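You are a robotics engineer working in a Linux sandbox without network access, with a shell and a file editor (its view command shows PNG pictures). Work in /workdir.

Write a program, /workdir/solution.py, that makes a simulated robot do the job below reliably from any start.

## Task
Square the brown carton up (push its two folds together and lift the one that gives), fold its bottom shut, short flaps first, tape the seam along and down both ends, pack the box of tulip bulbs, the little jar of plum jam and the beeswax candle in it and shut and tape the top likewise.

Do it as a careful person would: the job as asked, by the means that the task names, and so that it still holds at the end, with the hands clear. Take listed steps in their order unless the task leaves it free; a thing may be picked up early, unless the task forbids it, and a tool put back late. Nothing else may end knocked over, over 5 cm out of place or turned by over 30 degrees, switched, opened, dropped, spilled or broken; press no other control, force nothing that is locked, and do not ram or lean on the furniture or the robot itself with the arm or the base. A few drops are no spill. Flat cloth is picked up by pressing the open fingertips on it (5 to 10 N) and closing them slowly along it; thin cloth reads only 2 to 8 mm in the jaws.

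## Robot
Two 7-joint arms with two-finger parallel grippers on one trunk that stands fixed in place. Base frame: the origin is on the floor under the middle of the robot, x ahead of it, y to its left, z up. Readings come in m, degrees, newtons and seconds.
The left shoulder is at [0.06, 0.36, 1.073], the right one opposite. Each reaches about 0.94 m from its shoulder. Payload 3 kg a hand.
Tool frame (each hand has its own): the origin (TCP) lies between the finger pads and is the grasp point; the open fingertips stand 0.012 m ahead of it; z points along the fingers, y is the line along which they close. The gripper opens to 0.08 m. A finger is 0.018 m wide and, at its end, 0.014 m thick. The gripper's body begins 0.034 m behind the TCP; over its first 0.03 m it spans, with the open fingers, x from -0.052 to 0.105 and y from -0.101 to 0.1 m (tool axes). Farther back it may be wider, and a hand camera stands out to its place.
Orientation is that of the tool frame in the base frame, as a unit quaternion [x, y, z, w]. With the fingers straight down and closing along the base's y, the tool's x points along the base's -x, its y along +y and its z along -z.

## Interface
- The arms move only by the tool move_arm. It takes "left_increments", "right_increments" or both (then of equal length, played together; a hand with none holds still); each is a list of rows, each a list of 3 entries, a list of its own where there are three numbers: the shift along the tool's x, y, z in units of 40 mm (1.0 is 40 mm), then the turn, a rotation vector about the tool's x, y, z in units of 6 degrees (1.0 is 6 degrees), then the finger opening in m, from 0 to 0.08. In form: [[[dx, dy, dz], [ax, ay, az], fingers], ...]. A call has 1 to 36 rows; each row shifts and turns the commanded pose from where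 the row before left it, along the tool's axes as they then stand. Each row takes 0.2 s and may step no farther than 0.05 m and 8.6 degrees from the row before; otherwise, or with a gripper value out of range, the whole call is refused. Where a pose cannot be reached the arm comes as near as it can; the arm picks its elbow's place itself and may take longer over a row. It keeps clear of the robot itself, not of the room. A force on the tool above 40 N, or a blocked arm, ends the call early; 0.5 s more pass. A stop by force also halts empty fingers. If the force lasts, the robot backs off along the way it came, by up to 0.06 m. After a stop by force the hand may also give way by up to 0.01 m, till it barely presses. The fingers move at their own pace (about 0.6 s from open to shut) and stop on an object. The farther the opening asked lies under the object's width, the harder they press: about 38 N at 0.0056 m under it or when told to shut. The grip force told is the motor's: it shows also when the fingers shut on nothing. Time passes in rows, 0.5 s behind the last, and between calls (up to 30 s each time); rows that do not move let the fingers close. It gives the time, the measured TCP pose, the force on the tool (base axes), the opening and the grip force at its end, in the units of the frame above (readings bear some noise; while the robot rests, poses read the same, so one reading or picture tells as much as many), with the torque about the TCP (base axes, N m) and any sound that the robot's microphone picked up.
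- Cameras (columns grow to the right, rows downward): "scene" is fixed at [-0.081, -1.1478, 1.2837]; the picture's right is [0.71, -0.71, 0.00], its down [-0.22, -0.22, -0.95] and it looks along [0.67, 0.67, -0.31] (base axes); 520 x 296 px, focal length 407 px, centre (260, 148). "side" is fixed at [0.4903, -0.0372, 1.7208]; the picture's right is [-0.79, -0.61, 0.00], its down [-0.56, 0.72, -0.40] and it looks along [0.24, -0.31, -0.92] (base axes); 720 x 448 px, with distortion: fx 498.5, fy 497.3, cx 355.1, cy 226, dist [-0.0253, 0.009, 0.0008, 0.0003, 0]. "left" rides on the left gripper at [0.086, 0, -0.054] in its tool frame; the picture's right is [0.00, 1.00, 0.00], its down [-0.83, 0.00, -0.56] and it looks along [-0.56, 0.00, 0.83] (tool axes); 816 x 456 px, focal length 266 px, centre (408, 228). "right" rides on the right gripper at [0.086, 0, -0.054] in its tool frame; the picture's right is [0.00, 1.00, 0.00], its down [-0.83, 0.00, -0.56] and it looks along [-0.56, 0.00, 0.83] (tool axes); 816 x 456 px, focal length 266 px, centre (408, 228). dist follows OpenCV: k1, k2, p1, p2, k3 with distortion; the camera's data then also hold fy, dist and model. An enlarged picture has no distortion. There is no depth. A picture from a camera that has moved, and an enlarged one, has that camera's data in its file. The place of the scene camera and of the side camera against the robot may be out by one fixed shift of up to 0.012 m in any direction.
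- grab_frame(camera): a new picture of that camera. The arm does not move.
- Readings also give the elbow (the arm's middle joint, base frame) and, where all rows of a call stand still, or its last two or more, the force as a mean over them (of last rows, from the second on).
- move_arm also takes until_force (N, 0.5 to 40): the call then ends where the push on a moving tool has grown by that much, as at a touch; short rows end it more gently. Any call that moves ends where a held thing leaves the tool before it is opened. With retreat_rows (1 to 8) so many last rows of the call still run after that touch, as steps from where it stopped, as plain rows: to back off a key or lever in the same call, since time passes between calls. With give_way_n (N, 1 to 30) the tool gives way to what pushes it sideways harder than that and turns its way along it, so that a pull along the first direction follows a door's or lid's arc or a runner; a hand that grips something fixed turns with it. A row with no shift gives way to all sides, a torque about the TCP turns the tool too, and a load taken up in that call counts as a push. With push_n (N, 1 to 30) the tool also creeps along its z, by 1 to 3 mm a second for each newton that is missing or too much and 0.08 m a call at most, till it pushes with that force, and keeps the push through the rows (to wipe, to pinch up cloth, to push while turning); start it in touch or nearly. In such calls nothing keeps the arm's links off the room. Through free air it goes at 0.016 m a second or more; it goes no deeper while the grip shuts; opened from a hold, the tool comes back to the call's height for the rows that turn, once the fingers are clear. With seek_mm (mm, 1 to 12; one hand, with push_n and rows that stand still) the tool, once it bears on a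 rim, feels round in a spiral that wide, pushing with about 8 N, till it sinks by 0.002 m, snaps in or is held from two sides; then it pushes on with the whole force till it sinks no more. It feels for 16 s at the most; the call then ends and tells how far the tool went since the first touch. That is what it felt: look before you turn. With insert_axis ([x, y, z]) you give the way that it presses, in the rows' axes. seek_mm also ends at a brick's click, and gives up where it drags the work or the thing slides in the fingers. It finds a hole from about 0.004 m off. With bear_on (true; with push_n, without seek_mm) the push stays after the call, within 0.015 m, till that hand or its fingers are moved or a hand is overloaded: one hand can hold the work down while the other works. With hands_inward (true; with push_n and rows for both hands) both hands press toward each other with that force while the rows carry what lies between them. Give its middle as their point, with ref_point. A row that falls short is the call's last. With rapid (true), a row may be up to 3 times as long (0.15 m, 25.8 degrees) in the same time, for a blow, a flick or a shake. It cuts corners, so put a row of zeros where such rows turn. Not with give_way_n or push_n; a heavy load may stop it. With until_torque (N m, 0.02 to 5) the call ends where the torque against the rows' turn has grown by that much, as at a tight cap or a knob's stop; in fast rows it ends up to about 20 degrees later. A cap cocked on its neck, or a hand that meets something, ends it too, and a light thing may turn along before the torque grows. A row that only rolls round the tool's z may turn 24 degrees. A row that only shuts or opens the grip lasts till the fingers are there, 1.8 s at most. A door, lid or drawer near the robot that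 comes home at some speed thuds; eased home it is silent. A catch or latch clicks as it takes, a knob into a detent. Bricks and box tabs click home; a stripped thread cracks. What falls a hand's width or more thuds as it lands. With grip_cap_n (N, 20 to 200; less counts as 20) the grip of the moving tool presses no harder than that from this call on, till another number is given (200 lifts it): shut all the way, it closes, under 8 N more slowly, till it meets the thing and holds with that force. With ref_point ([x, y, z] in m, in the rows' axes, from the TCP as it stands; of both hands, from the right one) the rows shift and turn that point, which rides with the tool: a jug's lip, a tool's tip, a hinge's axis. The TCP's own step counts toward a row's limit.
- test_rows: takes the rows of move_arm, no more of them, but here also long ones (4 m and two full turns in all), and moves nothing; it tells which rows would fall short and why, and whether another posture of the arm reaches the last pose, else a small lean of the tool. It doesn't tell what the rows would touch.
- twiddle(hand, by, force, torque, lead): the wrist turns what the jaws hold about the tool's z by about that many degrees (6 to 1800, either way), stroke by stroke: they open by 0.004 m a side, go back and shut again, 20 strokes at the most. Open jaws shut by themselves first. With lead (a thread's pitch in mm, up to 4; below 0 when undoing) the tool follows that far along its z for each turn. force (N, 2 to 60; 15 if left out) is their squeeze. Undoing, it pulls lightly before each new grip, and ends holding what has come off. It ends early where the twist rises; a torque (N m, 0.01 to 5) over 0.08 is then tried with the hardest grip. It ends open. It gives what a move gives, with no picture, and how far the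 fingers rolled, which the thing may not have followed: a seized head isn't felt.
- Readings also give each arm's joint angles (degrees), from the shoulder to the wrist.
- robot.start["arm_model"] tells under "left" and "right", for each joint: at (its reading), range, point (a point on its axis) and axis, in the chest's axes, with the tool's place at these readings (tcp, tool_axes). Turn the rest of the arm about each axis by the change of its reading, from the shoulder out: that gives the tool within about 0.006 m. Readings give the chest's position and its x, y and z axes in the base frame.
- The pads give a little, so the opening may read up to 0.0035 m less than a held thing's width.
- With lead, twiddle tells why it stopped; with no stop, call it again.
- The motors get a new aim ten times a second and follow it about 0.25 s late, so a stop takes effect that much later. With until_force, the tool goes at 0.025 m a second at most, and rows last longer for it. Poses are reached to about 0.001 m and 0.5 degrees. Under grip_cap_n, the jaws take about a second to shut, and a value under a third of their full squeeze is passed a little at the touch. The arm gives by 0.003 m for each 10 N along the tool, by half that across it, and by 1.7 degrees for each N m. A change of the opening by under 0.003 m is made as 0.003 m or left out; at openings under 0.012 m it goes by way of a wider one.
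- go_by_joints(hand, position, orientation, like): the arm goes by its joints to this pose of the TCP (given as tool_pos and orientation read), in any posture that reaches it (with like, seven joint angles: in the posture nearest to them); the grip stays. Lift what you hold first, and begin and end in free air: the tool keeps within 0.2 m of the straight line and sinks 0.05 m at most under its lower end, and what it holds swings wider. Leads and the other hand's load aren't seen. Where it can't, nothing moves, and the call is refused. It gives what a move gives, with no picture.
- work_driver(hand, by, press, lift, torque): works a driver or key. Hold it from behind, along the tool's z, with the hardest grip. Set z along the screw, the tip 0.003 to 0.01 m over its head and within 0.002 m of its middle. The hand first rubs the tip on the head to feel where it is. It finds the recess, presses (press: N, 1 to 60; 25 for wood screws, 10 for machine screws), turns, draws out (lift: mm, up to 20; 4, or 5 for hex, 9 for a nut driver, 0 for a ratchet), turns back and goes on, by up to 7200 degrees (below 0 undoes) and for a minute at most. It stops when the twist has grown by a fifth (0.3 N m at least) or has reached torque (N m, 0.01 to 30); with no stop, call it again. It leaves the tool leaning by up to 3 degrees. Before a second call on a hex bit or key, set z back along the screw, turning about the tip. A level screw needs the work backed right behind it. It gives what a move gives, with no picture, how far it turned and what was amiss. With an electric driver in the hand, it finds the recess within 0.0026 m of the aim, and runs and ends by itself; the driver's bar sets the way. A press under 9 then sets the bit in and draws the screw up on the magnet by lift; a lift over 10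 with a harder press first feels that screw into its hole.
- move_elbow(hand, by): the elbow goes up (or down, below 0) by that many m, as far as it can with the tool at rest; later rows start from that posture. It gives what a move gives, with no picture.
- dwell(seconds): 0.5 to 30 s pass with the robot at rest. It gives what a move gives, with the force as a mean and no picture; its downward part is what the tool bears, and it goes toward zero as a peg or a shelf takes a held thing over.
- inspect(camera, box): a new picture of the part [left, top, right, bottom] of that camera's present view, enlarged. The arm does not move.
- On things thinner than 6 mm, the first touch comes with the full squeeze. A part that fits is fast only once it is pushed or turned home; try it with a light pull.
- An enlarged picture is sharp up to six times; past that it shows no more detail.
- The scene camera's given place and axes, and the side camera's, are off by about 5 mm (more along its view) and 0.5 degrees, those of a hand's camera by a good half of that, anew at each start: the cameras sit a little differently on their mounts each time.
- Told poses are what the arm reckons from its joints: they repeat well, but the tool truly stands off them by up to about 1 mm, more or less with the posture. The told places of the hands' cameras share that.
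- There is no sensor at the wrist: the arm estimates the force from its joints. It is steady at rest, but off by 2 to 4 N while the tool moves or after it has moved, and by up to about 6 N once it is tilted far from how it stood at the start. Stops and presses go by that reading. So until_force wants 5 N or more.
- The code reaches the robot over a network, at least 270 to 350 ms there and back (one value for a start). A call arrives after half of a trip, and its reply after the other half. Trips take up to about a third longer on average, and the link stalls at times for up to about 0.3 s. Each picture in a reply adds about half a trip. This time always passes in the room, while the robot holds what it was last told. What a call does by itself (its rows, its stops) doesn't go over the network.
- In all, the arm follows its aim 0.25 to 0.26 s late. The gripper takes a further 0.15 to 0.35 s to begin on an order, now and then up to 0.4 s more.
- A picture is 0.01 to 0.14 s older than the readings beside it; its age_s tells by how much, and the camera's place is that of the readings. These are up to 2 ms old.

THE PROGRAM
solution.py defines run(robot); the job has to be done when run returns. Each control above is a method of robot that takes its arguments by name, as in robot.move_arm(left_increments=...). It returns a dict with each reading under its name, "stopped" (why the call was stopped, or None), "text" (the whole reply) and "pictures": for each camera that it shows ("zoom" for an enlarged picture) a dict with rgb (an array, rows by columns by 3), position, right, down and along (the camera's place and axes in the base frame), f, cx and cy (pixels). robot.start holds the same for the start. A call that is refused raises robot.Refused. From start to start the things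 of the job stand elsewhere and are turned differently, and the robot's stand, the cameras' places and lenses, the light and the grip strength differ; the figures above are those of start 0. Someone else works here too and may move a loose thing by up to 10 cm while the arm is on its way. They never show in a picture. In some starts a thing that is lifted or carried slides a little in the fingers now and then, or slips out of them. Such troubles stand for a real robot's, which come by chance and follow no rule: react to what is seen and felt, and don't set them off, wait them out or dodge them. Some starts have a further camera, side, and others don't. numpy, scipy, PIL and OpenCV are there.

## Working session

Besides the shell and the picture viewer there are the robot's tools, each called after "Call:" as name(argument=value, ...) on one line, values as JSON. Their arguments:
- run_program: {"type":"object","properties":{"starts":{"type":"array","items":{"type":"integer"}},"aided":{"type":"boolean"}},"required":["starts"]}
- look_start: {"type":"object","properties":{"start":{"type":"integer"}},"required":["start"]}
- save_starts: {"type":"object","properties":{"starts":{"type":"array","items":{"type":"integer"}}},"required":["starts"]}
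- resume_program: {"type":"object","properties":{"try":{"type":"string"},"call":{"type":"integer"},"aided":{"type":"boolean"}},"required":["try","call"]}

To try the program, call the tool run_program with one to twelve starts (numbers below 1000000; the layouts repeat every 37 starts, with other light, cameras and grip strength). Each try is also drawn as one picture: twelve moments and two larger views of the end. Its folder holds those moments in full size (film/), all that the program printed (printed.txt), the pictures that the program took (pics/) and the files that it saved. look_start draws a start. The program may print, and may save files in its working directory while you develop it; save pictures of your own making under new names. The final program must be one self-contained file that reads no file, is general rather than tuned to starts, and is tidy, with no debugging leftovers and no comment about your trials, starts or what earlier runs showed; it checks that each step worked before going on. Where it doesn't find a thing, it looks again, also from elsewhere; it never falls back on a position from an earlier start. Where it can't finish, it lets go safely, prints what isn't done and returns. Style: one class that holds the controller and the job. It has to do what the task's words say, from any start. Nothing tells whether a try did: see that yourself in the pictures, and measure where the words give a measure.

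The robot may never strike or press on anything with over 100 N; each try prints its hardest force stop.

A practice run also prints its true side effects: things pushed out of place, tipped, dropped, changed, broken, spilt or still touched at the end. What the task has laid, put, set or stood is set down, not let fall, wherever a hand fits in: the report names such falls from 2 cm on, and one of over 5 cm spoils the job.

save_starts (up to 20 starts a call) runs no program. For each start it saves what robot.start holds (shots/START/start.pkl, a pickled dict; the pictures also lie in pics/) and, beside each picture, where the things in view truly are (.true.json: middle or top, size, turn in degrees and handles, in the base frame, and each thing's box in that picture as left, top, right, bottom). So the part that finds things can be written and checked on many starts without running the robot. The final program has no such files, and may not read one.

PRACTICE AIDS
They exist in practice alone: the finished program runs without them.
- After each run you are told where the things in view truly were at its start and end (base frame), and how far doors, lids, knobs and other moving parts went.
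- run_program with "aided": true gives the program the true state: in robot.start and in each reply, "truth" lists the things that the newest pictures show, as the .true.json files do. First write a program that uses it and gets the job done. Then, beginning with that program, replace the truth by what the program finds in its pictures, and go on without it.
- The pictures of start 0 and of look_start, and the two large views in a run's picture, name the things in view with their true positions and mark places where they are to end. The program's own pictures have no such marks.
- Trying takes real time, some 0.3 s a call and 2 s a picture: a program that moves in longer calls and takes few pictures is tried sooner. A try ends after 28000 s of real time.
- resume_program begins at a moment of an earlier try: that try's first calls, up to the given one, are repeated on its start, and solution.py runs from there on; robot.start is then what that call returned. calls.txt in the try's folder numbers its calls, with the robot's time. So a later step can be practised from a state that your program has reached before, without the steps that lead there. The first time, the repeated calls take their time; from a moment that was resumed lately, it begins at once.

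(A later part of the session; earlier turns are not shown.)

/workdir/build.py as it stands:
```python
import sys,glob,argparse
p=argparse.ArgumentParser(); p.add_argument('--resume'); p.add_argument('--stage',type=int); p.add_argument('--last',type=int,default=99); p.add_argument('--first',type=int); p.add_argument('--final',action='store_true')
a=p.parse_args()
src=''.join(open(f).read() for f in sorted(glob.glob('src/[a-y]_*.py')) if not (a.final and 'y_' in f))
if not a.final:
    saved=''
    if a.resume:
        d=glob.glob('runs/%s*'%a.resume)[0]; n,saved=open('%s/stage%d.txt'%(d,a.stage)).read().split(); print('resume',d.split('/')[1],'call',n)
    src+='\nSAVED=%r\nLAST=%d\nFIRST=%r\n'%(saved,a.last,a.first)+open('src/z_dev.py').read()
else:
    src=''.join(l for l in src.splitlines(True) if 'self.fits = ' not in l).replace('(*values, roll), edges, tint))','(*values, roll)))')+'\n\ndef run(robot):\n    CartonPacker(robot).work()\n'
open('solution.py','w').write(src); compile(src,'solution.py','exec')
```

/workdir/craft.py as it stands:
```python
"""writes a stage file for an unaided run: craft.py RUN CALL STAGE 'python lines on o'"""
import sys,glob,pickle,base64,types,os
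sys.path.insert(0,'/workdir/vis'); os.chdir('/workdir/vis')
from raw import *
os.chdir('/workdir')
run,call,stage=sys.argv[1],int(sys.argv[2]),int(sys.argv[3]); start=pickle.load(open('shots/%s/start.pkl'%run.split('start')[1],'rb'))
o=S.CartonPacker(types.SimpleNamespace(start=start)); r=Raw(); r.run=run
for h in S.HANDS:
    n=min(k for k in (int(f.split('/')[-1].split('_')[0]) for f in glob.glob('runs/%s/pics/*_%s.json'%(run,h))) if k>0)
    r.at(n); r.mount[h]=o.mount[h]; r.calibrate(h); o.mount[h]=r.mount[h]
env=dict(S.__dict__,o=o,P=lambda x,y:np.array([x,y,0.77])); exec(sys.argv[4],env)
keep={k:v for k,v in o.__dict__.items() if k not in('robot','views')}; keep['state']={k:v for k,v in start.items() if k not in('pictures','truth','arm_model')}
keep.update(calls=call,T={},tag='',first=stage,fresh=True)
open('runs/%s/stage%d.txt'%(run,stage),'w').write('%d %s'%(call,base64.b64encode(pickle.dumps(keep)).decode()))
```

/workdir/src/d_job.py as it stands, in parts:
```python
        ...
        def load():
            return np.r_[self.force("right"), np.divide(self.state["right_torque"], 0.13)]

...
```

```bash
cd /workdir && sed -n 260,830p src/d_job.py
```

```text
            self.approach(lambda: together(hands(0, 0.14), hands(1, 0)))
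            self.hover(*hands(0, 0.01))
            self.move(*hands(0, -0.005), step=0.004, settle=1)
            self.move(*together(*[hands(part, -0.005) for part in np.linspace(0, 1, 6)[1:]]), step=0.01, spin=3, settle=1)
            self.move(*together(hands(1, 0.03), hands(1, 0.12)), slack=0.05)
            self.rise(0.24, ["right"])
            self.middle, self.yaw = FLAT_PLACE, self.yaw + both * np.clip(wrap(FLAT_YAW - self.yaw), -50, 50)
            self.find_carton(["right"])
        raise RuntimeError("the flat carton would not slide to its place")

    def push_folds(self, extra):
        """Pushes the two folds together and lifts the one that gives; the left hand stays at its fold."""
        def finger(fold, out, lean, height):
            tilt = np.radians(lean)
            return by_tip(fold + out * 0.009 * np.cos(tilt) + UP * (0.009 * abs(np.sin(tilt)) + height), leaning(out, lean, out), 0.0)

        def hands(angle, squeeze, height=0.0):
            a, swing = self.a, np.radians(angle)
            near = self.middle - a * (LONG_WALL + SHORT_WALL) / 2
            far = near + a * LONG_WALL + SHORT_WALL * (a * np.cos(swing) + UP * np.sin(swing))
            return (finger(near + a * squeeze, -a, np.interp(angle, [35, 75], [4, 30]), height + 0.0007),
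                    finger(far - a * squeeze, a, np.interp(angle, [20, 45], [8, -8]), height - np.interp(angle, [25, 55], [0, 0.004])))

        start = self.wall if self.wall > 8 else 2
        self.approach(lambda: together(hands(start, -0.018, 0.12), hands(85, 0)))
        self.hover(*hands(start, -0.018, 0.012))
        self.move(*together(hands(start, -0.018), hands(start, 0.006)), step=0.004, settle=1)
        if start < 15:
            self.move(*together(*[hands(angle, squeeze + extra) for angle, squeeze in ((6, 0.009), (10, 0.012), (15, 0.012))]),
                      step=0.003, settle=1)
        self.move(*together(*[hands(angle, np.interp(angle, [20, 30, 45, 75, 85], [0.010, 0.005, 0.0025, 0.0025, 0]))
                              for angle in spaced(max(start, 20), 85, 5)]), step=0.01, spin=3, settle=1)
        self.move(right=[hands(angle, 0.002 - 0.0005 * (85 - angle))[1] for angle in spaced(80, 40)], step=0.015)
        self.wall = max(start, 34)

    def corner_pose(self, angle, press):
        """The right fingertips astride the raised fold of the opened carton; they open with it."""
        a, gap, swing = self.a, np.interp(angle, [30, 70], [0.013, 0.024]), np.radians(angle)
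        rotation = leaning(a, 90 - np.interp(angle, [60, 90, 120, 170], [35, 48, 62, 85]), -self.n)
        fold = self.middle + a * (LONG_WALL - SHORT_WALL) / 2 + UP * 0.0035 + SHORT_WALL * (a * np.cos(swing) + UP * np.sin(swing))
        inward = -a * np.cos(swing / 2) - UP * np.sin(swing / 2)
        depth = gap / 2 / np.tan(swing / 2) - 0.0035 / np.sin(swing / 2)
        return by_tip(fold + inward * (depth + press), rotation, gap)

    def bend_square(self):
        """Bends the walls well past square, so that they spring back to square."""
        self.rise(0.2, ["right"])
        self.travel(right=[shifted(self.corner_pose(60, -0.10), UP * 0.04)] + [self.corner_pose(x, 0) for x in (45, 90, 135)])
        self.find_carton(["right"], bent=True)
        if self.wall < 22:
            raise RuntimeError("the flat carton did not open")
        self.move(right=(*self.corner_pose(self.wall, -0.02)[:2], 0.026), step=0.025)
        self.move(right=(*self.corner_pose(self.wall, 0.0)[:2], 0.026), step=0.008)
        self.grip("right", self.corner_pose(self.wall, 0.0)[2])
        self.move(right=self.corner_pose(self.wall, 0.008), step=0.004)
        stages = spaced(self.wall, 75, 15)
        for first, last in zip(stages, stages[1:]):     # the fingers follow only a few large changes, not many small ones
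            gap = self.corner_pose(last, 0.0)[2]
            self.move(right=[(*self.corner_pose(angle, 0.008)[:2], gap) for angle in spaced(first, last, 5)[1:]], step=0.01, spin=3)
        angles, backing = spaced(78, 108, 5), self.aim["left"]
        self.move([shifted(backing, -self.a * 0.0013 * (angle - 76)) for angle in angles],
                  [shifted(self.corner_pose(angle, 0.006), -UP * 0.002) for angle in angles], step=0.01, spin=3)
        self.move(left=[shifted(self.aim["left"], UP * up - self.a * back) for up, back in ((0.01, 0.03), (0.25, 0.04))], slack=0.05)
        angle = 125
        self.move(right=[self.corner_pose(x, 0.006) for x in spaced(110, angle, 5)], step=0.01, spin=3, settle=2)
        while angle < 140 and np.linalg.norm(self.force("right")) < 15:
            angle += 4
            self.move(right=self.corner_pose(angle, 0.006), step=0.005, settle=2)
        self.move(right=[self.corner_pose(x, 0.003 - 0.0006 * max(0, 110 - x)) for x in spaced(angle, 70)], step=0.015, spin=3)
        self.move(right=shifted(self.corner_pose(75, -0.11), UP * 0.05))
        self.wall = 87
        self.find_carton(HANDS, bent=True)

    def square_up(self):
        for extra in (0.0, 0.003, 0.005):
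            if self.wall < 15:
                self.lay_flat()
            self.push_folds(extra)
            self.bend_square()
            if abs(self.wall - 90) < 15:
                return
        raise RuntimeError("the carton does not stay square")

    # ---------------------------------------------------------------- moving the carton

    @staticmethod
    def clamp_pose(point, inward, toward, tilt, gap):
        """Fingertips flat on a wall at `point`, the fingers tilted `toward` a direction along it."""
        tilt = np.radians(tilt)
        rotation = frame(inward * np.cos(tilt) + toward * np.sin(tilt), -toward)
        return by_tip(point - inward * 0.009 * abs(np.sin(tilt)), rotation, gap)

    def carry(self, clamp, lift, squeeze, count=19):
        """Takes the carton between both hands along clamp(side, part, squeeze), part from 0 to 1."""
        def hands(part, press, height=0.0):
            return [shifted(clamp(side, part, press), UP * height) for side in (-1, 1)]

        parts = np.linspace(0, 1, count)
        self.travel(*together(hands(0, -0.05, 0.14), *[hands(part, 0, lift(part)) for part in parts[::3]]))
        self.hover(*together(hands(0, -0.04), hands(0, -0.012)))
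        self.move(*hands(0, squeeze), step=0.004, settle=2)
        self.check_clamp()
        self.move(*hands(0, squeeze, lift(0)), step=0.01)
        self.move(*together(*[hands(part, squeeze, lift(part)) for part in parts[1:]]), step=0.02, spin=5, settle=1)
        self.check_clamp()
        self.move(*hands(1, squeeze, -0.001), step=0.004, settle=1)
        self.clamping = False
        self.move(*hands(1, -0.03), step=0.01)
        self.move(*hands(1, -0.06, 0.2), slack=0.05)

    def check_clamp(self):
        """The carton keeps the hands farther apart than they are aimed. That shows better than the forces do."""
        found, aimed = (np.linalg.norm(pose("left")[0] - pose("right")[0]) for pose in (self.pose, self.aim.get))
        self.clamping = found > aimed + 0.004
        if not self.clamping:
            raise RuntimeError("the carton is not between the hands")

    def stand_bottom_up(self):
        """Tips the squared tube onto its top flaps."""
        def clamp(side, part, squeeze):
            swing = np.radians(self.wall)
            start = self.middle + self.a * SHORT_WALL / 2 * (np.cos(swing) - 1) + UP * (0.003 + SHORT_WALL / 2 * np.sin(swing))
            a = heading(self.yaw + (STAND_YAW - self.yaw) * part)
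            tipped = turn(a, -90 * part)
            point = start + (WORK_PLACE + UP * 0.118 - start) * part + tipped @ (UP + a / np.tan(swing)) * 0.02
            return self.clamp_pose(point + side * a * (HALF_A + CARD / 2 - squeeze), -side * a, tipped @ turn(a, 40) @ -UP, 10, 0.035)

        if self.rim is None:
            self.carry(clamp, lambda part: np.interp(part, [0, 1 / 3, 2 / 3, 1], [0.03, 0.06, 0.05, 0.02]), 0.004)
            self.stands(STAND_YAW, RIM_BOTTOM_UP)

    def turn_over(self):
        """Turns the carton end over end onto its taped bottom."""
        def clamp(side, part, squeeze):
            start, n = self.middle + UP * 0.108, heading(self.yaw + (TAPE_YAW - self.yaw) * part + 90)
            point = start + (WORK_PLACE + UP * 0.063 - start) * part - side * n * (HALF_N + CARD / 2 - squeeze)
            return self.clamp_pose(point, side * n, turn(n, 180 * part) @ UP, np.interp(part, [0, 1 / 3, 2 / 3, 1], [-14, -6, 6, 14]), 0.05)

        if self.rim == RIM_BOTTOM_UP:
            self.carry(clamp, lambda part: np.interp(part, np.arange(7) / 6, [0.022, 0.075, 0.087, 0.085, 0.082, 0.07, 0.022]), 0.005)
            self.stands(TAPE_YAW, RIM_UPRIGHT)

    def stands(self, yaw, rim):
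        """Looks at the carton that was just set down with its upper flaps standing."""
        self.middle, self.yaw, self.rim, self.wall = WORK_PLACE, yaw, rim, 90
        self.flaps = dict.fromkeys(FLAPS, 0.0)
        self.view_carton()

    def view_carton(self, bent=True):
        """Looks at the standing carton with both hands, from the two sides that they reach best."""
        out = self.n if self.yaw > -50 else -self.a
        self.rise(self.rim + 0.11)
        self.travel(*[(self.middle + out * 0.13 * side + UP * (self.rim + 0.17), frame(-UP, out * side), OPEN) for side in (1, -1)])
        self.find_carton(HANDS, bent)

    def check_flaps(self, flaps, least, most=135):
        """Looks whether these flaps have stayed between these angles."""
        self.view_carton()
        if not all(least < self.flaps[flap] < most for flap in flaps):
            raise RuntimeError("a flap did not stay where it was bent")

    def in_place(self, leeway=1):
        return np.linalg.norm(WORK_PLACE - self.middle) < 0.011 * leeway and abs(TAPE_YAW - self.yaw) < 3.5 * leeway

    def put_straight(self):
        """Lifts the carton back to the taping place where the work has pushed it away."""
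        def clamp(side, part, squeeze):
            n = heading(self.yaw + (TAPE_YAW - self.yaw) * part + 90)
            point = self.middle + (WORK_PLACE - self.middle) * part + UP * (self.rim - 0.035)
            return self.clamp_pose(point - side * n * (HALF_N + CARD / 2 - squeeze), side * n, -UP, 14, 0.05)

        for _ in range(2):
            if not self.in_place():
                self.carry(clamp, lambda part: 0.012, 0.005, 4)
                self.middle, self.yaw = WORK_PLACE, TAPE_YAW
                self.view_carton()

    def swing_round(self):
        """Slides the open carton to the taping place by a standing long flap."""
        def pinch(part, gap, height=0.0):
            a, n = axes(self.yaw + (TAPE_YAW - self.yaw) * part)
            return self.middle + (WORK_PLACE - self.middle) * part - n * HALF_N + UP * (self.rim + 0.051 + height), frame(-UP, -a), gap

        for _ in range(3):
            if self.in_place(2):
                return
            self.travel(left=self.rest_pose("left"))
            self.approach(lambda: (None, [pinch(0, 0.04, 0.09), pinch(1, 0.04)]))
            self.move(right=[pinch(0, 0.04, 0.05), pinch(0, 0.04)], step=0.02)
            self.grip("right", 0.0, grip_cap_n=20)
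            self.move(right=[pinch(part, 0.0, 0.001) for part in np.linspace(0, 1, 7)[1:]], step=0.015, spin=5)
            self.grip("right", 0.04)
            self.middle, self.yaw = WORK_PLACE, TAPE_YAW
            self.view_carton()
        raise RuntimeError("the carton would not slide to the taping place")

    # ---------------------------------------------------------------- flaps

    def flap_frame(self, flap, angle):
        """The middle of the flap's hinge, the direction to its free edge and its outer face's normal."""
        out, fold = heading(self.yaw + flap), np.radians(angle)
        reach, height = (HALF_N, self.rim) if flap % 180 else (HALF_A, self.rim - SHORT_DROP)
        return self.middle + out * reach + UP * height, UP * np.cos(fold) - out * np.sin(fold), out * np.cos(fold) + UP * np.sin(fold)

    def on_flap(self, flap, angle, side, rotation, radius, clear=0.0):
        """Where a fingertip touches the flap's outer (side 1) or inner (side -1) face."""
        hinge, along, face = self.flap_frame(flap, angle)
        x, y, z = rotation.T
        face, point = face * side, hinge + along * radius
        if z @ face > 0:                # the flap's edge bears on the finger's flank
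            face, point = unit(face - z * (z @ face)), hinge + along * FLAP + z * (FLAP - radius)
        return point + face * (CARD / 2 + clear + 0.009 * abs(face @ x) + 0.007 * abs(face @ y))

    def both_fingers(self, flap, angle, side, lean, clear=0.0, radius=0.056, gap=0.04, roll=0):
        """Both fingertips side by side on a flap, the camera outward; `roll` leans the wrist along the hinge."""
        out = heading(self.yaw + flap)
        rotation = turn(out, roll) @ leaning(out, lean, out)
        return by_tip(self.on_flap(flap, angle, side, rotation, radius, clear), rotation, gap)

    def sweep(self, flaps, pose, last):
        """Moves two opposite flaps at once, so that the pushes cancel. pose(flap, angle, clear)."""
        def hands(angle, clear=0.0, height=0.0):
            return [shifted(pose(flap, angle, clear), UP * height) for flap in flaps]

        first = (min if last > 0 else max)(self.flaps[flap] for flap in flaps)
        angles, back = spaced(first, last), spaced(last, 0.45 * last)
        self.rise(self.rim + 0.13)
        self.approach(lambda: together(hands(first, 0.013, 0.09), *[hands(angle) for angle in angles[::3]]))
        self.move(*together(hands(first, 0.013, 0.05), hands(first, 0.013)), step=0.025)
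        self.move(*together(*map(hands, angles)), step=0.012, settle=2)
        self.move(*together(*map(hands, back), hands(back[-1], 0.01, 0.03)), step=0.015)
        self.flaps.update(dict.fromkeys(flaps, 0.5 * last))

    def fold_bottom_shorts(self):
        """Folds the short flaps in deep, the hands passing between the standing long flaps."""
        def pose(flap, angle, clear):
            out = heading(self.yaw + flap)
            rotation = leaning(out, 15, -self.n)
            tip = self.on_flap(flap, angle, 1, rotation, np.interp(angle, [45, 90, 135], [0.05, 0.042, 0.045]), clear)
            return by_tip(tip + rotation[:, 1] * np.sign(rotation[:, 1] @ out) * (OPEN / 2 + 0.007), rotation, OPEN)

        self.sweep((180, 0), pose, 135)
        self.check_flaps((0, 180), 40)

    def spread_top(self):
        """Bends the top flaps outward, so that a hand can reach down into the carton."""
        self.sweep((90, 270), lambda flap, angle, clear: self.both_fingers(flap, angle, -1, 20, clear), -115)
        self.sweep((180, 0), lambda flap, angle, clear: self.both_fingers(
            flap, angle, -1, 12 if flap else 3, clear, gap=0.0, roll=np.interp(angle, [-100, -40], [10, 18])), -110)
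        self.check_flaps(FLAPS, -135, -35)
< truncated lines 251-289 >
... down; the left hand holds the short flaps till the first long one lies on them."""
        def fold(hand, flap):
            start = min(self.flaps[flap], 10)
            self.travel(**{hand: [self.folding(flap, start, 0.03, 0.06), self.folding(flap, 90)]})
            self.move(**{hand: self.folding(flap, start, 0.016)}, step=0.02)
            self.move(**{hand: [self.folding(flap, angle) for angle in spaced(start, 90)]}, step=0.007, settle=2)
            self.check_shut(hand)

        self.hold_shorts()
        fold("right", 270)
        self.move(left=[shifted(self.aim["left"], UP * up + self.n * out) for up, out in ((0.11, 0), (0.13, 0.06))], step=0.025)
        fold("left", 90)
        self.move(*[[shifted(self.aim[hand], UP * up + self.n * out * side) for up, out in ((0.03, 0.005), (0.06, 0.02), (0.11, 0.05))]
                    for hand, side in zip(HANDS, (1, -1))], step=0.015)
        self.flaps = {0: 88.0, 180: 88.0, 90: 40.0, 270: 40.0}
        self.check_flaps((90, 270), 15)

    def hold_longs(self):
        """The left hand presses both long flaps shut at their near end, a finger on each."""
        def across(angle, height=0.0):
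            hinge, along, face = self.flap_frame(90, angle)
            touch = hinge + along * 0.052 + face * CARD / 2 - self.middle
            tip = self.middle - self.a * 0.065 + UP * (touch[2] + 0.002 + height)
            return by_tip(tip, leaning(-self.a, 12, -self.a), min(OPEN, 2 * np.linalg.norm(touch[:2])))

        self.approach(lambda: ([across(30, 0.09), across(90)], self.rest_pose("right")))
        self.hover(left=across(30, 0.025))
        self.move(left=[across(angle) for angle in spaced(30, 90)] + [across(90, -0.006)], step=0.005, settle=2)
        self.check_shut("left")

    def check_shut(self, hand):
        """The hand must bear on a flap that lies level."""
        position, rotation = self.pose(hand)
        height = (position + rotation[:, 2] * TIP)[2] - 0.009 * abs(rotation[2, 0]) - TABLE - self.rim
        if self.force(hand)[2] < 4 or not -0.003 < height < 0.008:
            raise RuntimeError("a long flap did not fold flat")

    # ---------------------------------------------------------------- tape

    def gun_pose(self, along, height, lean):
        """The roller's axle at `along` on the seam and `height` over the top; the handle leans on by `lean`."""
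        rotation = frame(self.n, UP * np.cos(np.radians(lean)) - self.a * np.sin(np.radians(lean)))
        return self.middle - self.a * along + UP * (self.rim + CARD + height) - rotation @ ROLLER, turn(rotation[:, 1], -GUN_PITCH) @ rotation, 0.0

    def roll(self, *points, **options):
        self.move(right=[self.gun_pose(*point) for point in points], **options)
        if not -0.004 < self.gap("right") - HANDLE < 0.001:
            raise RuntimeError("the tape gun is not fast in the fingers")

    def press_roller(self, start, way, lean, force):
        """Feels from `start` (along, height) in the direction `way` till the roller presses with that force."""
        def load():
            return np.r_[self.force("right"), np.divide(self.state["right_torque"], 0.13)]

        point, push = np.array(start), UP * way[1] - self.a * way[0]
        self.hover(right=self.gun_pose(*point, lean), step=0.01, spin=5)
        self.roll((*point, lean), settle=6)
        lever = self.middle - self.a * point[0] + UP * (self.rim + point[1]) - self.aim["right"][0]
        per_newton = np.r_[push, np.cross(lever, push) / 0.13]
        free, gap, felt = load(), self.gap("right"), -3.0
        for _ in range(10):
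            point += np.multiply(way, 0.0005 * (force + 1.5 - felt))
            self.roll((*point, lean), step=0.003, settle=5)
            felt = max(0.0, (free - load()) @ per_newton / (per_newton @ per_newton))
            if felt > force or self.gap("right") > gap + (0.0005 if felt > 4 else 0.0009):
                return point
        raise RuntimeError("the roller did not meet the carton")

    def steepest(self, side, leans):
        """The first of these leans at which the arm reaches along that end. Steep, the grip bears the most."""
        for lean in leans:
            way = [(0.1, 0.02), (0.128, 0.02), (0.128, -TAIL), (0.11, -TAIL), (0.11, 0.01)]
            if self.in_reach("right", [self.gun_pose(side * along, height, lean + side * 2) for along, height in way]):
                return lean
        raise RuntimeError("the carton's ends are out of the tape gun's reach")

    def start_tape(self, clear):
        """Lays the tape up the far end and on to the flaps. Returns the height at which the roller presses on them."""
        lean = self.steepest(-1, range(-42, -20, 2))
        self.roll((-clear, 0.03, lean), step=0.02, spin=5)
        along = self.press_roller((-clear, -TAIL), (1, 0), lean, 5.5)[0]
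        self.roll((along, -0.008, lean), (along - 0.002, 0.006, lean), (along + 0.004, 0.017, lean), step=0.004)
        height = self.press_roller((-0.096, 0.018), (0, -1), 5, 5.5)[1]
        self.roll((-0.05, height, 0), step=0.005, settle=1)
        return height

    def end_tape(self, clear, height):
        """Lays the tape to the end of the seam and down the near end, and cuts it there."""
        self.roll((0.0, height, 10), (0.05, height, 20), (0.095, height, 30), step=0.008, settle=1)
        lean = self.steepest(1, range(76, 55, -3))
        self.roll((0.102, height, 35), (0.112, height - 0.001, 45), (clear - 0.002, 0.002, lean - 10), (clear, -0.008, lean), step=0.003, spin=5)
        along = self.press_roller((clear, -0.018), (-1, 0), lean, 5.5)[0]
        for press in (0.0007, 0.0017, 0.0027):
            self.roll((along - press, -TAIL, lean), step=0.004, settle=2)
            if self.heard("rip"):       # tape comes off the roll only while it sticks
                break
            self.roll((along - press - 0.001, -0.018, lean), step=0.008)
        self.roll((along + 0.001, -TAIL, 55), (along + 0.002, -TAIL, CUTTING_LEAN), step=0.015, spin=4, settle=2)
        lean = CUTTING_LEAN
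        while not self.heard("snap") and lean > CUTTING_LEAN - 9:
            lean -= 3
            self.roll((along + 0.002, -TAIL, lean), settle=2)
        self.roll((0.16, -TAIL, lean), step=0.008)
        self.roll((0.165, 0.05, CUTTING_LEAN), step=0.02)

    def lay_tape(self):
        """One strip over the seam and both ends, while the left hand holds the flaps and so the carton."""
        def beside_seam(height):
            return by_tip(self.middle + self.n * 0.058 + UP * (self.rim + CARD + 0.005 + height), leaning(self.n, 32, self.n), OPEN)

        clear = HALF_A + CARD / 2 + ROLLER_RADIUS + 0.008
        self.hold_longs()
        self.take_gun()
        way = self.gun_way(0)[1:] + [self.gun_pose(-0.14, 0.04, -25)]
        self.travel(right=way + [self.gun_pose(0, 0, 10), self.gun_pose(0.11, -TAIL, 60)], pace=0.6)
        self.hover(right=way[1:], step=0.025, spin=6)
        height = self.start_tape(clear)
        lifted = shifted(self.aim["left"], UP * 0.07 - self.a * 0.02)
        self.move(left=lifted, step=0.015)
        self.move(left=shifted(lifted, self.n * 0.15))
        self.travel(left=[shifted(beside_seam(0.06), self.n * 0.07), beside_seam(0)])
        self.move(left=beside_seam(0.01), step=0.02)
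        for depth in (0.007, 0.009, 0.011):     # firmly, or the roller would push the carton away
            self.move(left=beside_seam(-depth), step=0.004, settle=3)
            if self.force("left")[2] > 14:
                break
        self.end_tape(clear, height)
        self.flaps = dict.fromkeys(FLAPS, 90.0)
        self.leave_carton()

    def take_gun(self):
        """Picks the gun up. One that lies askew or beside the carton is lifted clear of it and turned right over its home."""
        self.pick(GUN)
        foot, yaw = self.things[GUN]
        if abs(wrap(yaw - self.homes[GUN][1])) > 30 or foot[1] > TURN_PLACE[1] + 0.04:
            self.rise(self.rim + 0.1, ["right"])
            self.move(right=shifted(self.aim["right"], heading(-90) * max(0.0, foot[1] - WORK_EDGE + 0.08)), step=0.025, slack=0.1)
            self.travel(right=self.gun_way(0)[:2], pace=0.6)

    def gun_way(self, lean):
        """The gun's way from its home to beside the carton, low over the table: level at first, then turning nose down."""
        level = [shifted(self.grasp_pose(GUN, *place, gap=0.0), UP * 0.085) for place in (self.homes[GUN], (TURN_PLACE, 0))]
        return level + [shifted(self.gun_pose(-0.12, 0.04, lean), -self.n * 0.19)]

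    def leave_carton(self):
        """Takes the left hand off the carton, carries the gun home and eases the right arm."""
        self.move(left=[shifted(self.aim["left"], UP * up + self.n * out) for up, out in ((0.05, 0.02), (0.12, 0.2))], slack=0.05)
        self.hover(right=self.gun_way(CUTTING_LEAN)[::-1], step=0.025, spin=6, slack=0.03)
        self.stand_down(GUN, *self.homes[GUN])
        self.state = self.robot.move_elbow(hand="right", by=0.3)
        joints = self.posture("right", self.aim["right"])[1]
        if np.abs(joints - self.joints("right")).max() > np.radians(30):
            self.by_joints("right", self.aim["right"], joints)

    def taped(self):
        """Looks whether there is tape along the seam and down both ends."""
        self.flaps = dict.fromkeys(FLAPS, 90.0)
        self.view_carton(bent=False)
        self.travel(left=self.rest_pose("left"))
        for side in (1, -1):
            self.travel(right=(self.middle + self.a * 0.14 * side + UP * (self.rim + 0.1), frame(-UP, self.a * side), OPEN))
            self.views.append(self.look("right"))
        return min(self.tape_shares(self.views)) > 0.5

    def tape(self):
        if min(self.flaps[90], self.flaps[270]) < 60 or not self.taped():
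            self.make_gun_ready()
            self.put_straight()
            self.lay_tape()
            if not self.taped():
                raise RuntimeError("the tape does not cover the seam and both ends")

    def return_gun(self):
        """Sees to it that the gun lies where it was first taken from."""
        (foot, yaw), (home, home_yaw) = self.things[GUN], self.homes[GUN]
        if np.linalg.norm(foot - home) > 0.025 or abs(wrap(yaw - home_yaw)) > 15 or self.rolls[GUN]:
            self.make_gun_ready()
            self.take_gun()
            self.stand_down(GUN, home, home_yaw)

    # ---------------------------------------------------------------- packing

    def pack(self, name):
        along, across, bearing, roll, pitch, depth = PACKING[name]

        def inside(height):
            half_n = self.shape(name)[1]
            inward = np.sign(along) * max(0.0, half_n - SHAPES[name][1])
            foot = self.middle + self.a * (along - inward) + self.n * across + UP * (FLOOR + half_n * abs(np.sin(np.radians(roll))))
            position, rotation, _ = self.grasp_pose(name, np.zeros(3), self.yaw + bearing, pitch, depth)
            tilt = turn(heading(self.yaw + bearing), roll)
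            return foot + tilt @ position + UP * height, tilt @ rotation, 0.0

        if name in self.packed:
            return
        self.travel(left=(self.middle + self.n * 0.26 + UP * 0.24, leaning(self.n, 10, self.n), OPEN))
        if self.best_grasp(name, *self.things[name], [pitch], depth)[0] > 1.8:
            self.put_aside(name)
        self.pick(name, [pitch], depth)
        self.rise(0.21, ["right"])
        self.travel(right=[inside(0.16), inside(0)], pace=0.6)
        self.find_carton(HANDS)
        self.hover(right=inside(0.15))
        self.set_down(inside(0))
        self.move(right=shifted(self.aim["right"], UP * 0.05), step=0.01)
        self.stow(name)
        self.view_carton()

    def stow(self, name):
        self.packed.add(name)
        del self.things[name]

    # ---------------------------------------------------------------- the job

    def steps(self):
        """The job in its order, each step with what it is called."""
        return [("find the things", self.survey),
                ("clear the work area", self.make_room),
                ("square the carton up", self.square_up),
                ("stand it bottom up", self.stand_bottom_up),
                ("fold the short bottom flaps", self.fold_bottom_shorts),
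                ("slide it to the taping place", self.swing_round),
                ("fold the long bottom flaps", self.fold_longs),
                ("tape the bottom", self.tape),
                ("put the tape gun aside", self.return_gun),
                ("turn the carton over", self.turn_over),
                ("spread the top flaps", self.spread_top),
                *[("pack the " + name, lambda name=name: self.pack(name)) for name in PACKING],
                ("fold the short top flaps", self.fold_top_shorts),
                ("fold the long top flaps", self.fold_longs),
                ("tape the top", self.tape),
                ("put the tape gun back", self.return_gun)]

    def let_go(self):
        """Sets down whatever is held and takes the hands away; the left one holds the carton till last."""
        self.take_stock(HANDS)
        self.grip("right", self.aim["right"][2], settle=4)
        if self.gap("right") < 0.01:
            self.held = None
        if self.held is None:
            if self.clamping:
                self.move(*[shifted(self.aim[hand], -UP * 0.1) for hand in HANDS], step=0.005, slack=0.1, until_force=5)
                self.clamping = False
            self.move(*[(position - rotation[:, 2] * 0.025, rotation, max(gap, 0.04))
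                        for position, rotation, gap in map(self.aim.get, HANDS)], step=0.01, slack=0.1)
        if self.held == GUN and self.aim["right"][1][2, 2] > -0.5:
            self.move(right=shifted(self.aim["right"], UP * 0.12), step=0.015, slack=0.1)
            self.leave_carton()
        self.rise(0.3)
        if self.held:
            self.travel(left=self.rest_pose("left"))
            self.stand_down(self.held, *self.things[self.held], *self.grasp[1:])

    def attempt(self, name, step):
        """Does a step. After trouble it lets go, looks at everything anew and tries again."""
        for again in range(6):
            try:
                if again:
                    self.let_go()
                    if self.rim:
                        self.view_carton()
                    self.survey()
                step()
                return True
            except (RuntimeError, self.robot.Refused) as trouble:
                print(f"Trying to {name}: {trouble}")
        return False

    def work(self):
        steps = self.steps()
        while steps and self.attempt(*steps[0]):
            steps.pop(0)
        try:
            if steps:
                print("Not done: " + ", ".join(name for name, _ in steps))
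                self.let_go()
            self.travel(*map(self.rest_pose, HANDS))
        except (RuntimeError, self.robot.Refused) as trouble:
            print(f"Taking the hands away: {trouble}")
```

```bash
cd /workdir && cat src/z_dev.py; ls shots/138/pics; python3 - <<'E'
import json,glob
for f in glob.glob('shots/138/pics/*.true.json')[:4]:
    print(f); print(open(f).read()[:1800])
E
sed -n 410,432p runs/110_start138/calls.txt | cut -c1-200; cat runs/110_start138/printed.txt
```

```text
# ======================= development harness =======================
import json, pickle, base64, traceback, time
class Proxy:
    def __init__(s, robot, dev): s.r = robot; s.d = dev; s.start = robot.start; s.Refused = robot.Refused
    def __getattr__(s, name):
        def call(**kw):
            r = getattr(s.r, name)(**kw); s.d.note(name, kw, r); return r
        return call
TN = {TULIPS: "box of tulip bulbs", JAR: "little jar of plum jam", CANDLE: "beeswax candle", GUN: "teal tape gun"}
class Dev(CartonPacker):
    def __init__(s, robot):
        s.f = open("log.txt", "w"); s.pf = open("looks.jsonl", "w"); s.calls = 0; s.T = {}; s.tag = ""; s.first = 0; s.t0 = time.time()
        s.seen(robot.start)
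        if SAVED:
            s.__dict__.update(pickle.loads(base64.b64decode(SAVED))); s.robot = Proxy(robot, s)
            if FIRST is not None: s.first = FIRST
            if "left_tool_pos" in robot.start: s.state = robot.start
            if s.__dict__.pop("fresh", 0): s.aim = {h: (*s.pose(h), OPEN) for h in HANDS}; s.view_carton(); s.survey()
        else: CartonPacker.__init__(s, Proxy(robot, s))
    def out(s, *a): print(*a, file=s.f, flush=True)
    def seen(s, r):
        tr = r.get("truth") or []
        s.now = {t["name"]: t for t in (tr["things"] if isinstance(tr, dict) else tr)}; s.T.update(s.now)
    def summary(s):
        T = s.now; o = ""
        if "brown carton" in T: t = T["brown carton"]; o += "(%s) y%s t%s " % (" ".join("%.0f" % (1000 * x) for x in t["centre"]), t["yaw"], t["tilt"])
        g = lambda n: "%.0f" % T["brown carton " + n]["now"] if "brown carton " + n in T else "?"
        o += "w" + (g("left wall") if g("left wall") != "?" else g("right wall"))
        e = "top" if s.rim == RIM_UPRIGHT else "bottom"
        return o + " " + e[0] + "[" + " ".join(g("%s %s flap" % (k, e)) for k in ("left", "right", "front", "back")) + "]"
    def note(s, name, kw, r):
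        s.calls += 1; before = dict(s.T); s.seen(r)
        for k, t in s.now.items():
            if k in before and "centre" in t and k != TN.get(s.held) and "carton " not in k and (k != "brown carton" or name != "move_arm" or "swing" in [f.name for f in traceback.extract_stack()]):
                d = np.linalg.norm(np.array(t["centre"]) - before[k]["centre"])
                if d > 0.012: s.out("JUMP", k, before[k]["centre"], before[k].get("yaw"), t["centre"], t.get("yaw"), t.get("tilt"))
        who = [f.name for f in traceback.extract_stack()[:-2] if f.name not in ("call", "play", "move", "run", "work", "<lambda>", "<module>", "go", "_run_code", "_run_module_as_main", "hover", "look", "<listcomp>")][-2:]
        f = lambda v, k, n: " ".join(("%." + str(n) + "f") % (x * k) for x in v)
        o = "#%d t%.0f %s" % (s.calls, r.get("t", -1), ">".join(who))
        if name == "move_arm":
            for h in HANDS:
                if h + "_increments" in kw: o += " |%s p(%s) F(%s) g%.1f" % (h[0].upper(), f(r[h + "_tool_pos"], 1000, 0), f(r[h + "_wrist_force"], 1, 0), 1000 * r[h + "_finger_gap"])
            if r["stopped"]: o += " STOP " + str(r["stopped"])[11:90]
            ex = [l for l in r["text"].split("\n") if l and not l.startswith(("left_", "right_", "t:", "chest", "stopped in", "stops so far")) and "joints allow" not in l and "mean" not in l]
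            if ex: o += " TXT " + " / ".join(ex)[:200]
            if s.held and TN[s.held] in s.now:
                t = s.now[TN[s.held]]; Rm = Rotation.from_quat(r["right_orientation"]).as_matrix(); P = np.array(r["right_tool_pos"])
                o += " HELD(%s)" % f(Rm.T @ (np.array(t["centre"]) - P), 1000, 0) + ("h(%s)" % f(Rm.T @ (np.array(t["handles"][0]) - P), 1000, 0) if "handles" in t else "") + "t%s G%.0f T(%s)" % (t["tilt"], r["right_gripper_force"], f(Rm.T @ r["right_torque"], 1, 2))
            if s.now: o += " >> " + s.summary()
        elif kw.get("camera"):
            h = kw.get("camera")
            print(json.dumps(dict(n=s.calls, who=who, cam=h, truth=s.now, rim=s.rim, held=s.held, flaps=s.flaps, middle=None if s.middle is None else s.middle.tolist(), yaw=s.yaw, wall=getattr(s, "wall", None),
                  things={k: [v[0].tolist(), float(v[1])] for k, v in s.things.items()}, tool=[s.state.get(h + "_tool_pos"), s.state.get(h + "_orientation"), s.state.get(h + "_finger_gap")], mount=s.mount[h].tolist() if h in HANDS else None, rolls=s.rolls,
                  position=np.array(next(iter(r["pictures"].values()))["position"]).tolist())), file=s.pf, flush=True)
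        elif name == "go_by_joints": o += " GOBY %s %s" % (np.round(kw["like"]), r[kw["hand"] + "_joint angles"])
        s.out(o)
    def play(s, path, slack, options):
        try: return CartonPacker.play(s, path, slack, options)
        finally:
            for h, poses in path.items():
                p, R = s.pose(h); e = p - poses[-1][0]; t = angle_between(R, poses[-1][1])
                if len(poses) > 1 and poses[-1] is poses[-2]: s.out("   err", h, np.round(e * 1000, 1), "%.2f deg" % t, s.state[h + "_joint angles"])
    def let_go(s):
        s.out("FAILED (see printed)", s.state["left_joint angles"], s.state["right_joint angles"]); s.robot.grab_frame(camera="scene"); CartonPacker.let_go(s)
    def go(s):
        steps = s.steps()
        for i in range(s.first, min(len(steps), LAST)):
            s.first = i
            keep = {k: v for k, v in s.__dict__.items() if k not in ("f", "pf", "robot", "t0", "now") and k not in SKIP}
            keep["state"] = {k: v for k, v in s.state.items() if k not in ("pictures", "truth", "arm_model")}
            open("stage%d.txt" % i, "w").write("%d %s" % (s.calls, base64.b64encode(pickle.dumps(keep)).decode()))
            s.out("=== stage", i, steps[i][0], "call", s.calls, "real %.0f" % (time.time() - s.t0))
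            if not s.attempt(*steps[i]): s.out("GAVE UP"); s.let_go(); return
        s.out("=== end", s.calls)
        s.travel(*map(s.rest_pose, HANDS))
    def true_carton(s):
        T, rim = s.T, s.rim
        try:
            if rim is None:
                y = T["brown carton inside"]["yaw"]; ax = T["brown carton front bottom flap"]["axis"]; y += wrap(np.degrees(np.arctan2(ax[1], ax[0])) - y, 180) / 2
                m = np.array([*T["brown carton"]["centre"][:2], 0.77]) + 0.07 * heading(y)
                return np.array([m[0], m[1], y, (s.now.get("brown carton left wall") or T["brown carton right wall"])["now"]])
            F = [T["brown carton %s %s flap" % (k, "top" if rim < 0.12 else "bottom")] for k in ("left", "right", "front", "back")]
            P = np.array([t["pivot"] for t in F]); m = P.mean(0); d = P[1] - P[0]
            y = s.yaw + wrap(np.degrees(np.arctan2(d[1], d[0])) - s.yaw, 180); d = P[3] - P[2]; w = (np.degrees(np.arctan2(d[1], d[0])) - y) % 180
            fl = {int(round((np.degrees(np.arctan2(*(p - m)[1::-1])) - y) / 90) % 4) * 90: t["now"] for t, p in zip(F, P)}
            return np.array([m[0], m[1], y, w] + [fl[k] for k in FLAPS])
        except KeyError: return None
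    def fit_carton(s, views, guesses, bent):
        t0 = time.process_time(); ok = CartonPacker.fit_carton(s, views, guesses, bent); best, fits, q, length = s.fits
        v = fits[best]; t = s.true_carton() if s.yaw is not None else None; f = lambda v: " ".join("%.0f" % x for x in v)
        o = "SEE carton %s best%d q%.2f L%.0f (%s) %.1f w%.0f [%s]" % (ok, best, q[best], length[best], f(v[:2] * 1000), v[2], v[3], f(v[4:]))
        if t is not None:
            e = v - t; e[2] = wrap(e[2]); bad = np.linalg.norm(e[:2]) > 0.004 or abs(e[2]) > 2 or abs(e[3]) > 5 or (len(e) > 4 and np.abs(e[4:]).max() > 12)
            o += " ERR(%.1f %.1f) %.1f w%.1f [%s]%s" % (e[0] * 1000, e[1] * 1000, e[2], e[3], f(e[4:]), " BAD" * int(bad))
        s.out(o + " cpu%.1f" % (time.process_time() - t0)); return ok
    def fit_thing(s, name, views, feet, *a):
        t0 = time.process_time(); fit = CartonPacker.fit_thing(s, name, views, feet, *a); o = "SEE %s" % name
        if fit:
            b = max(s.fits); o += " (%.0f %.0f) %.1f tip%d e%.2f t%.2f" % (fit[0] * 1000, fit[1] * 1000, fit[2], fit[3], b[2], b[3]); t = s.T.get(TN[name])
            if t:
                e = np.subtract(fit[:2], t["centre"][:2]); ey = wrap(fit[2] - t["yaw"], 360 if name == GUN else 180) * (name in (GUN, TULIPS))
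                o += " ERR(%.1f %.1f) %.1f tilt%s z%.0f%s" % (e[0] * 1000, e[1] * 1000, ey, t.get("tilt"), t["centre"][2] * 1000 - 770, " BAD" * int(np.linalg.norm(e) > 0.006 or abs(ey) > 5))
        else: t = s.T.get(TN[name], {}); o += " NONE BAD true %s y%s t%s" % (t.get("centre"), t.get("yaw"), t.get("tilt"))
        s.out(o + " cpu%.1f" % (time.process_time() - t0)); return fit
    def tape_shares(s, views):
        r = CartonPacker.tape_shares(s, views); s.out("SEE tape", np.round(r, 2), "BAD" * int(min(r) < 0.6)); return r
    def calibrate(s, hand):
        m = s.mount[hand]; CartonPacker.calibrate(s, hand); s.out("SEE mount", hand, np.round((s.mount[hand] - m) * 1000, 1))
SKIP = ("views", "fits")
def run(robot):
    Dev(robot).go()
000_left.json
000_left.png
000_left.true.json
000_right.json
000_right.png
000_right.true.json
000_scene.json
000_scene.png
000_scene.true.json
000_side.json
000_side.png
000_side.true.json
shots/138/pics/000_side.true.json
{"time_s": 0.0, "things": [{"name": "brown carton", "centre": [0.707, -0.248, 0.772], "size": [0.2, 0.096, 0.004], "yaw": -74.0, "tilt": 0, "foot_top_z": [0.77, 0.773]}, {"name": "box of tulip bulbs", "centre": [0.606, -0.055, 0.791], "size": [0.09, 0.052, 0.042], "yaw": 58.0, "tilt": 0, "foot_top_z": [0.77, 0.812], "box": [208, 233, 264, 281]}, {"name": "brown carton inside", "top": [0.667, -0.26, 0.843], "size": [0.188, 0.128], "yaw": -74.0}, {"name": "little jar of plum jam", "centre": [0.68, -0.533, 0.804], "size": [0.054, 0.054, 0.068], "yaw": -74.0, "tilt": 0, "foot_top_z": [0.77, 0.838], "box": [468, 226, 502, 255]}, {"name": "beeswax candle", "centre": [0.702, -0.03, 0.797], "size": [0.048, 0.048, 0.054], "yaw": -68.0, "tilt": 0, "foot_top_z": [0.77, 0.824], "box": [213, 193, 243, 221]}, {"name": "brown carton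 back bottom flap", "centre": [0.666, -0.406, 0.781], "handles": [[0.649, -0.444, 0.781]], "moves": "turns", "axis": [0.28, -0.96, 0.0], "pivot": [0.7, -0.396, 0.781], "now": 0.0, "shut_open": [90.0, 0.0], "box": [366, 216, 469, 270]}, {"name": "brown carton right bottom flap", "centre": [0.678, -0.433, 0.774], "handles": [[0.646, -0.42, 0.773]], "moves": "turns", "axis": [-0.28, 0.96, -0.03], "pivot": [0.712, -0.423, 0.774], "now": -0.0, "shut_open": [90.0, 0.0]}, {"name": "brown carton front bottom flap", "centre": [0.627, -0.271, 0.772], "handles": [[0.592, -0.248, 0.772]], "moves": "turns", "axis": [-0.28, 0.96, 0.0], "pivot": [0.661, -0.261, 0.772], "now": 0.0, "shut_open": [90.0, 0.0], "box": [303, 235, 373, 284]}, {"name": "brown carton back wall", "centre": [0.746, -0.382, 0.781], "moves": "turns", "axis": [-0.96, -0.28, 0.0], "pivot": [0.774, -0.478, 0.779], "now": 178.0, "shut_open": [90.0, 0.0], "box": [353, 168, 463, 236]}, {"name": "brown carto
shots/138/pics/000_scene.true.json
{"time_s": 0.0, "things": [{"name": "brown carton", "centre": [0.707, -0.248, 0.772], "size": [0.2, 0.096, 0.004], "yaw": -74.0, "tilt": 0, "foot_top_z": [0.77, 0.773]}, {"name": "box of tulip bulbs", "centre": [0.606, -0.055, 0.791], "size": [0.09, 0.052, 0.042], "yaw": 58.0, "tilt": 0, "foot_top_z": [0.77, 0.812], "box": [181, 143, 213, 171]}, {"name": "brown carton inside", "top": [0.667, -0.26, 0.843], "size": [0.188, 0.128], "yaw": -74.0}, {"name": "little jar of plum jam", "centre": [0.68, -0.533, 0.804], "size": [0.054, 0.054, 0.068], "yaw": -74.0, "tilt": 0, "foot_top_z": [0.77, 0.838], "box": [266, 225, 299, 277]}, {"name": "beeswax candle", "centre": [0.702, -0.03, 0.797], "size": [0.048, 0.048, 0.054], "yaw": -68.0, "tilt": 0, "foot_top_z": [0.77, 0.824], "box": [221, 136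, 239, 159]}, {"name": "brown carton back bottom flap", "centre": [0.666, -0.406, 0.781], "handles": [[0.649, -0.444, 0.781]], "moves": "turns", "axis": [0.28, -0.96, 0.0], "pivot": [0.7, -0.396, 0.781], "now": 0.0, "shut_open": [90.0, 0.0], "box": [215, 199, 278, 256]}, {"name": "brown carton right bottom flap", "centre": [0.678, -0.433, 0.774], "handles": [[0.646, -0.42, 0.773]], "moves": "turns", "axis": [-0.28, 0.96, -0.03], "pivot": [0.712, -0.423, 0.774], "now": -0.0, "shut_open": [90.0, 0.0]}, {"name": "brown carton front bottom flap", "centre": [0.627, -0.271, 0.772], "handles": [[0.592, -0.248, 0.772]], "moves": "turns", "axis": [-0.28, 0.96, 0.0], "pivot": [0.661, -0.261, 0.772], "now": 0.0, "shut_open": [90.0, 0.0], "box": [189, 185, 235, 224]}, {"name": "brown carton back wall", "centre": [0.746, -0.382, 0.781], "moves": "turns", "axis": [-0.96, -0.28, 0.0], "pivot": [0.774, -0.478, 0.779], "now": 178.0, "shut_open": [90.0, 0.0], "box": [243, 187, 340, 244]}, {"name": "brown carto
shots/138/pics/000_right.true.json
{"time_s": 0.0, "things": [{"name": "brown carton", "centre": [0.707, -0.248, 0.772], "size": [0.2, 0.096, 0.004], "yaw": -74.0, "tilt": 0, "foot_top_z": [0.77, 0.773]}, {"name": "box of tulip bulbs", "centre": [0.606, -0.055, 0.791], "size": [0.09, 0.052, 0.042], "yaw": 58.0, "tilt": 0, "foot_top_z": [0.77, 0.812], "box": [662, 195, 754, 260]}, {"name": "brown carton inside", "top": [0.667, -0.26, 0.843], "size": [0.188, 0.128], "yaw": -74.0}, {"name": "little jar of plum jam", "centre": [0.68, -0.533, 0.804], "size": [0.054, 0.054, 0.068], "yaw": -74.0, "tilt": 0, "foot_top_z": [0.77, 0.838], "box": [373, 246, 407, 297]}, {"name": "beeswax candle", "centre": [0.702, -0.03, 0.797], "size": [0.048, 0.048, 0.054], "yaw": -68.0, "tilt": 0, "foot_top_z":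 [0.77, 0.824], "box": [661, 257, 720, 298]}, {"name": "brown carton back bottom flap", "centre": [0.666, -0.406, 0.781], "handles": [[0.649, -0.444, 0.781]], "moves": "turns", "axis": [0.28, -0.96, 0.0], "pivot": [0.7, -0.396, 0.781], "now": 0.0, "shut_open": [90.0, 0.0], "box": [406, 224, 528, 281]}, {"name": "brown carton right bottom flap", "centre": [0.678, -0.433, 0.774], "handles": [[0.646, -0.42, 0.773]], "moves": "turns", "axis": [-0.28, 0.96, -0.03], "pivot": [0.712, -0.423, 0.774], "now": -0.0, "shut_open": [90.0, 0.0], "box": [425, 231, 486, 247]}, {"name": "brown carton front bottom flap", "centre": [0.627, -0.271, 0.772], "handles": [[0.592, -0.248, 0.772]], "moves": "turns", "axis": [-0.28, 0.96, 0.0], "pivot": [0.661, -0.261, 0.772], "now": 0.0, "shut_open": [90.0, 0.0], "box": [489, 198, 622, 255]}, {"name": "brown carton back wall", "centre": [0.746, -0.382, 0.781], "moves": "turns", "axis": [-0.96, -0.28, 0.0], "pivot": [0.774, -0.478, 0.779], "now": 178.0, "shut_open": [90.0, 0.0], "box": [415, 257, 533,
shots/138/pics/000_left.true.json
{"time_s": 0.0, "things": [{"name": "brown carton", "centre": [0.707, -0.248, 0.772], "size": [0.2, 0.096, 0.004], "yaw": -74.0, "tilt": 0, "foot_top_z": [0.77, 0.773], "box": [228, 246, 320, 282]}, {"name": "box of tulip bulbs", "centre": [0.606, -0.055, 0.791], "size": [0.09, 0.052, 0.042], "yaw": 58.0, "tilt": 0, "foot_top_z": [0.77, 0.812], "box": [319, 213, 381, 268]}, {"name": "brown carton inside", "top": [0.667, -0.26, 0.843], "size": [0.188, 0.128], "yaw": -74.0}, {"name": "little jar of plum jam", "centre": [0.68, -0.533, 0.804], "size": [0.054, 0.054, 0.068], "yaw": -74.0, "tilt": 0, "foot_top_z": [0.77, 0.838], "box": [65, 255, 131, 299]}, {"name": "beeswax candle", "centre": [0.702, -0.03, 0.797], "size":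 [0.048, 0.048, 0.054], "yaw": -68.0, "tilt": 0, "foot_top_z": [0.77, 0.824], "box": [355, 264, 383, 301]}, {"name": "brown carton back bottom flap", "centre": [0.666, -0.406, 0.781], "handles": [[0.649, -0.444, 0.781]], "moves": "turns", "axis": [0.28, -0.96, 0.0], "pivot": [0.7, -0.396, 0.781], "now": 0.0, "shut_open": [90.0, 0.0], "box": [118, 236, 229, 285]}, {"name": "brown carton right bottom flap", "centre": [0.678, -0.433, 0.774], "handles": [[0.646, -0.42, 0.773]], "moves": "turns", "axis": [-0.28, 0.96, -0.03], "pivot": [0.712, -0.423, 0.774], "now": -0.0, "shut_open": [90.0, 0.0]}, {"name": "brown carton front bottom flap", "centre": [0.627, -0.271, 0.772], "handles": [[0.592, -0.248, 0.772]], "moves": "turns", "axis": [-0.28, 0.96, 0.0], "pivot": [0.661, -0.261, 0.772], "now": 0.0, "shut_open": [90.0, 0.0], "box": [181, 215, 294, 263]}, {"name": "brown carton back wall", "centre": [0.746, -0.382, 0.781], "moves": "turns", "axis": [-0.96, -0.28, 0.0], "pivot": [0.774, -0.478, 0.779], "now": 178.0, "shut_open": [90.0, 0.0], "box": [146, 264, 259, 
410 1096.6 s move_arm
411 1097.2 s grab_frame
412 1097.8 s grab_frame
413 1103.3 s move_arm
414 1107.9 s move_arm
415 1108.3 s grab_frame
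416 1115.0 s move_arm
417 1115.4 s grab_frame
418 1117.2 s move_arm
419 1122.2 s move_arm
420 1122.7 s grab_frame
421 1128.8 s move_arm
422 1129.1 s grab_frame
423 1137.0 s move_arm
424 1139.1 s move_arm
425 1142.8 s move_arm
426 1143.1 s grab_frame
427 1143.8 s grab_frame
428 1161.3 s move_arm
429 1165.3 s move_arm
430 1165.7 s grab_frame
431 1166.4 s grab_frame
432 1172.4 s move_arm
Trying to tape the top: stopped in row 12 (right hand): the held thing left the tool; the commanded pose is now the measured one
Trying to put the tape gun back: the tape gun is not where it was seen
Trying to put the tape gun back: the tape gun is not where it was seen
Trying to put the tape gun back: the tape gun is not where it was seen
Trying to put the tape gun back: the tape gun is not where it was seen
Trying to put the tape gun back: the tape gun is not where it was seen
Trying to put the tape gun back: the tape gun is not where it was seen
Not done: put the tape gun back
```

```bash
cd /workdir && python3 - <<'E'
import json,glob
for f in sorted(glob.glob('shots/138/pics/*.true.json')):
    for t in json.load(open(f))['things']:
        if 'gun' in t['name']: print(f,t)
E
python3 craft.py 110_start138 418 17 "
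import json,glob
g=[t for f in glob.glob('shots/138/pics/*.true.json') for t in json.load(open(f))['things'] if t['name']=='teal tape gun'][0]
o.middle=P(0.638,-0.136); o.yaw=-18; o.rim=RIM_UPRIGHT; o.wall=90; o.flaps=dict.fromkeys(FLAPS,90.); o.packed=set(PACKING)
o.homes={GUN:(P(*g['centre'][:2]),g['yaw'])}; o.things={GUN:o.homes[GUN]}; o.grasp=(GUN,0,0.0)
" && python3 build.py --resume 110_start138 --stage 17
```

```text
Traceback (most recent call last):
  File "/workdir/craft.py", line 11, in <module>
    env=dict(S.__dict__,o=o,P=lambda x,y:np.array([x,y,0.77])); exec(sys.argv[4],env)
                                                                ~~~~^^^^^^^^^^^^^^^^^
  File "<string>", line 3, in <module>
IndexError: list index out of range
```

```bash
cd /workdir && python3 - <<'E'
import json,glob,pickle
for f in sorted(glob.glob('shots/138/pics/*.true.json')):
    print([t['name'] for t in json.load(open(f))['things'] if 'carton' not in t['name']])
L=pickle.load(open('vis/layouts.pkl','rb')); print(type(L)); print(L[27])
E
```

```text
['box of tulip bulbs', 'little jar of plum jam', 'beeswax candle', 'arm rest board']
['box of tulip bulbs', 'little jar of plum jam', 'beeswax candle', 'arm rest board']
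['box of tulip bulbs', 'little jar of plum jam', 'beeswax candle', 'arm rest board']
['box of tulip bulbs', 'little jar of plum jam', 'beeswax candle', 'arm rest board']
<class 'dict'>
{'tape gun': (0.819, -0.684, -12.3), 'box of tulip bulbs': (0.608, -0.057, 58.8), 'beeswax candle': (0.705, -0.031, 0.0), 'jar of plum jam': (0.682, -0.533, 0.0), 'carton': (0.729, -0.317, -73.9)}
```

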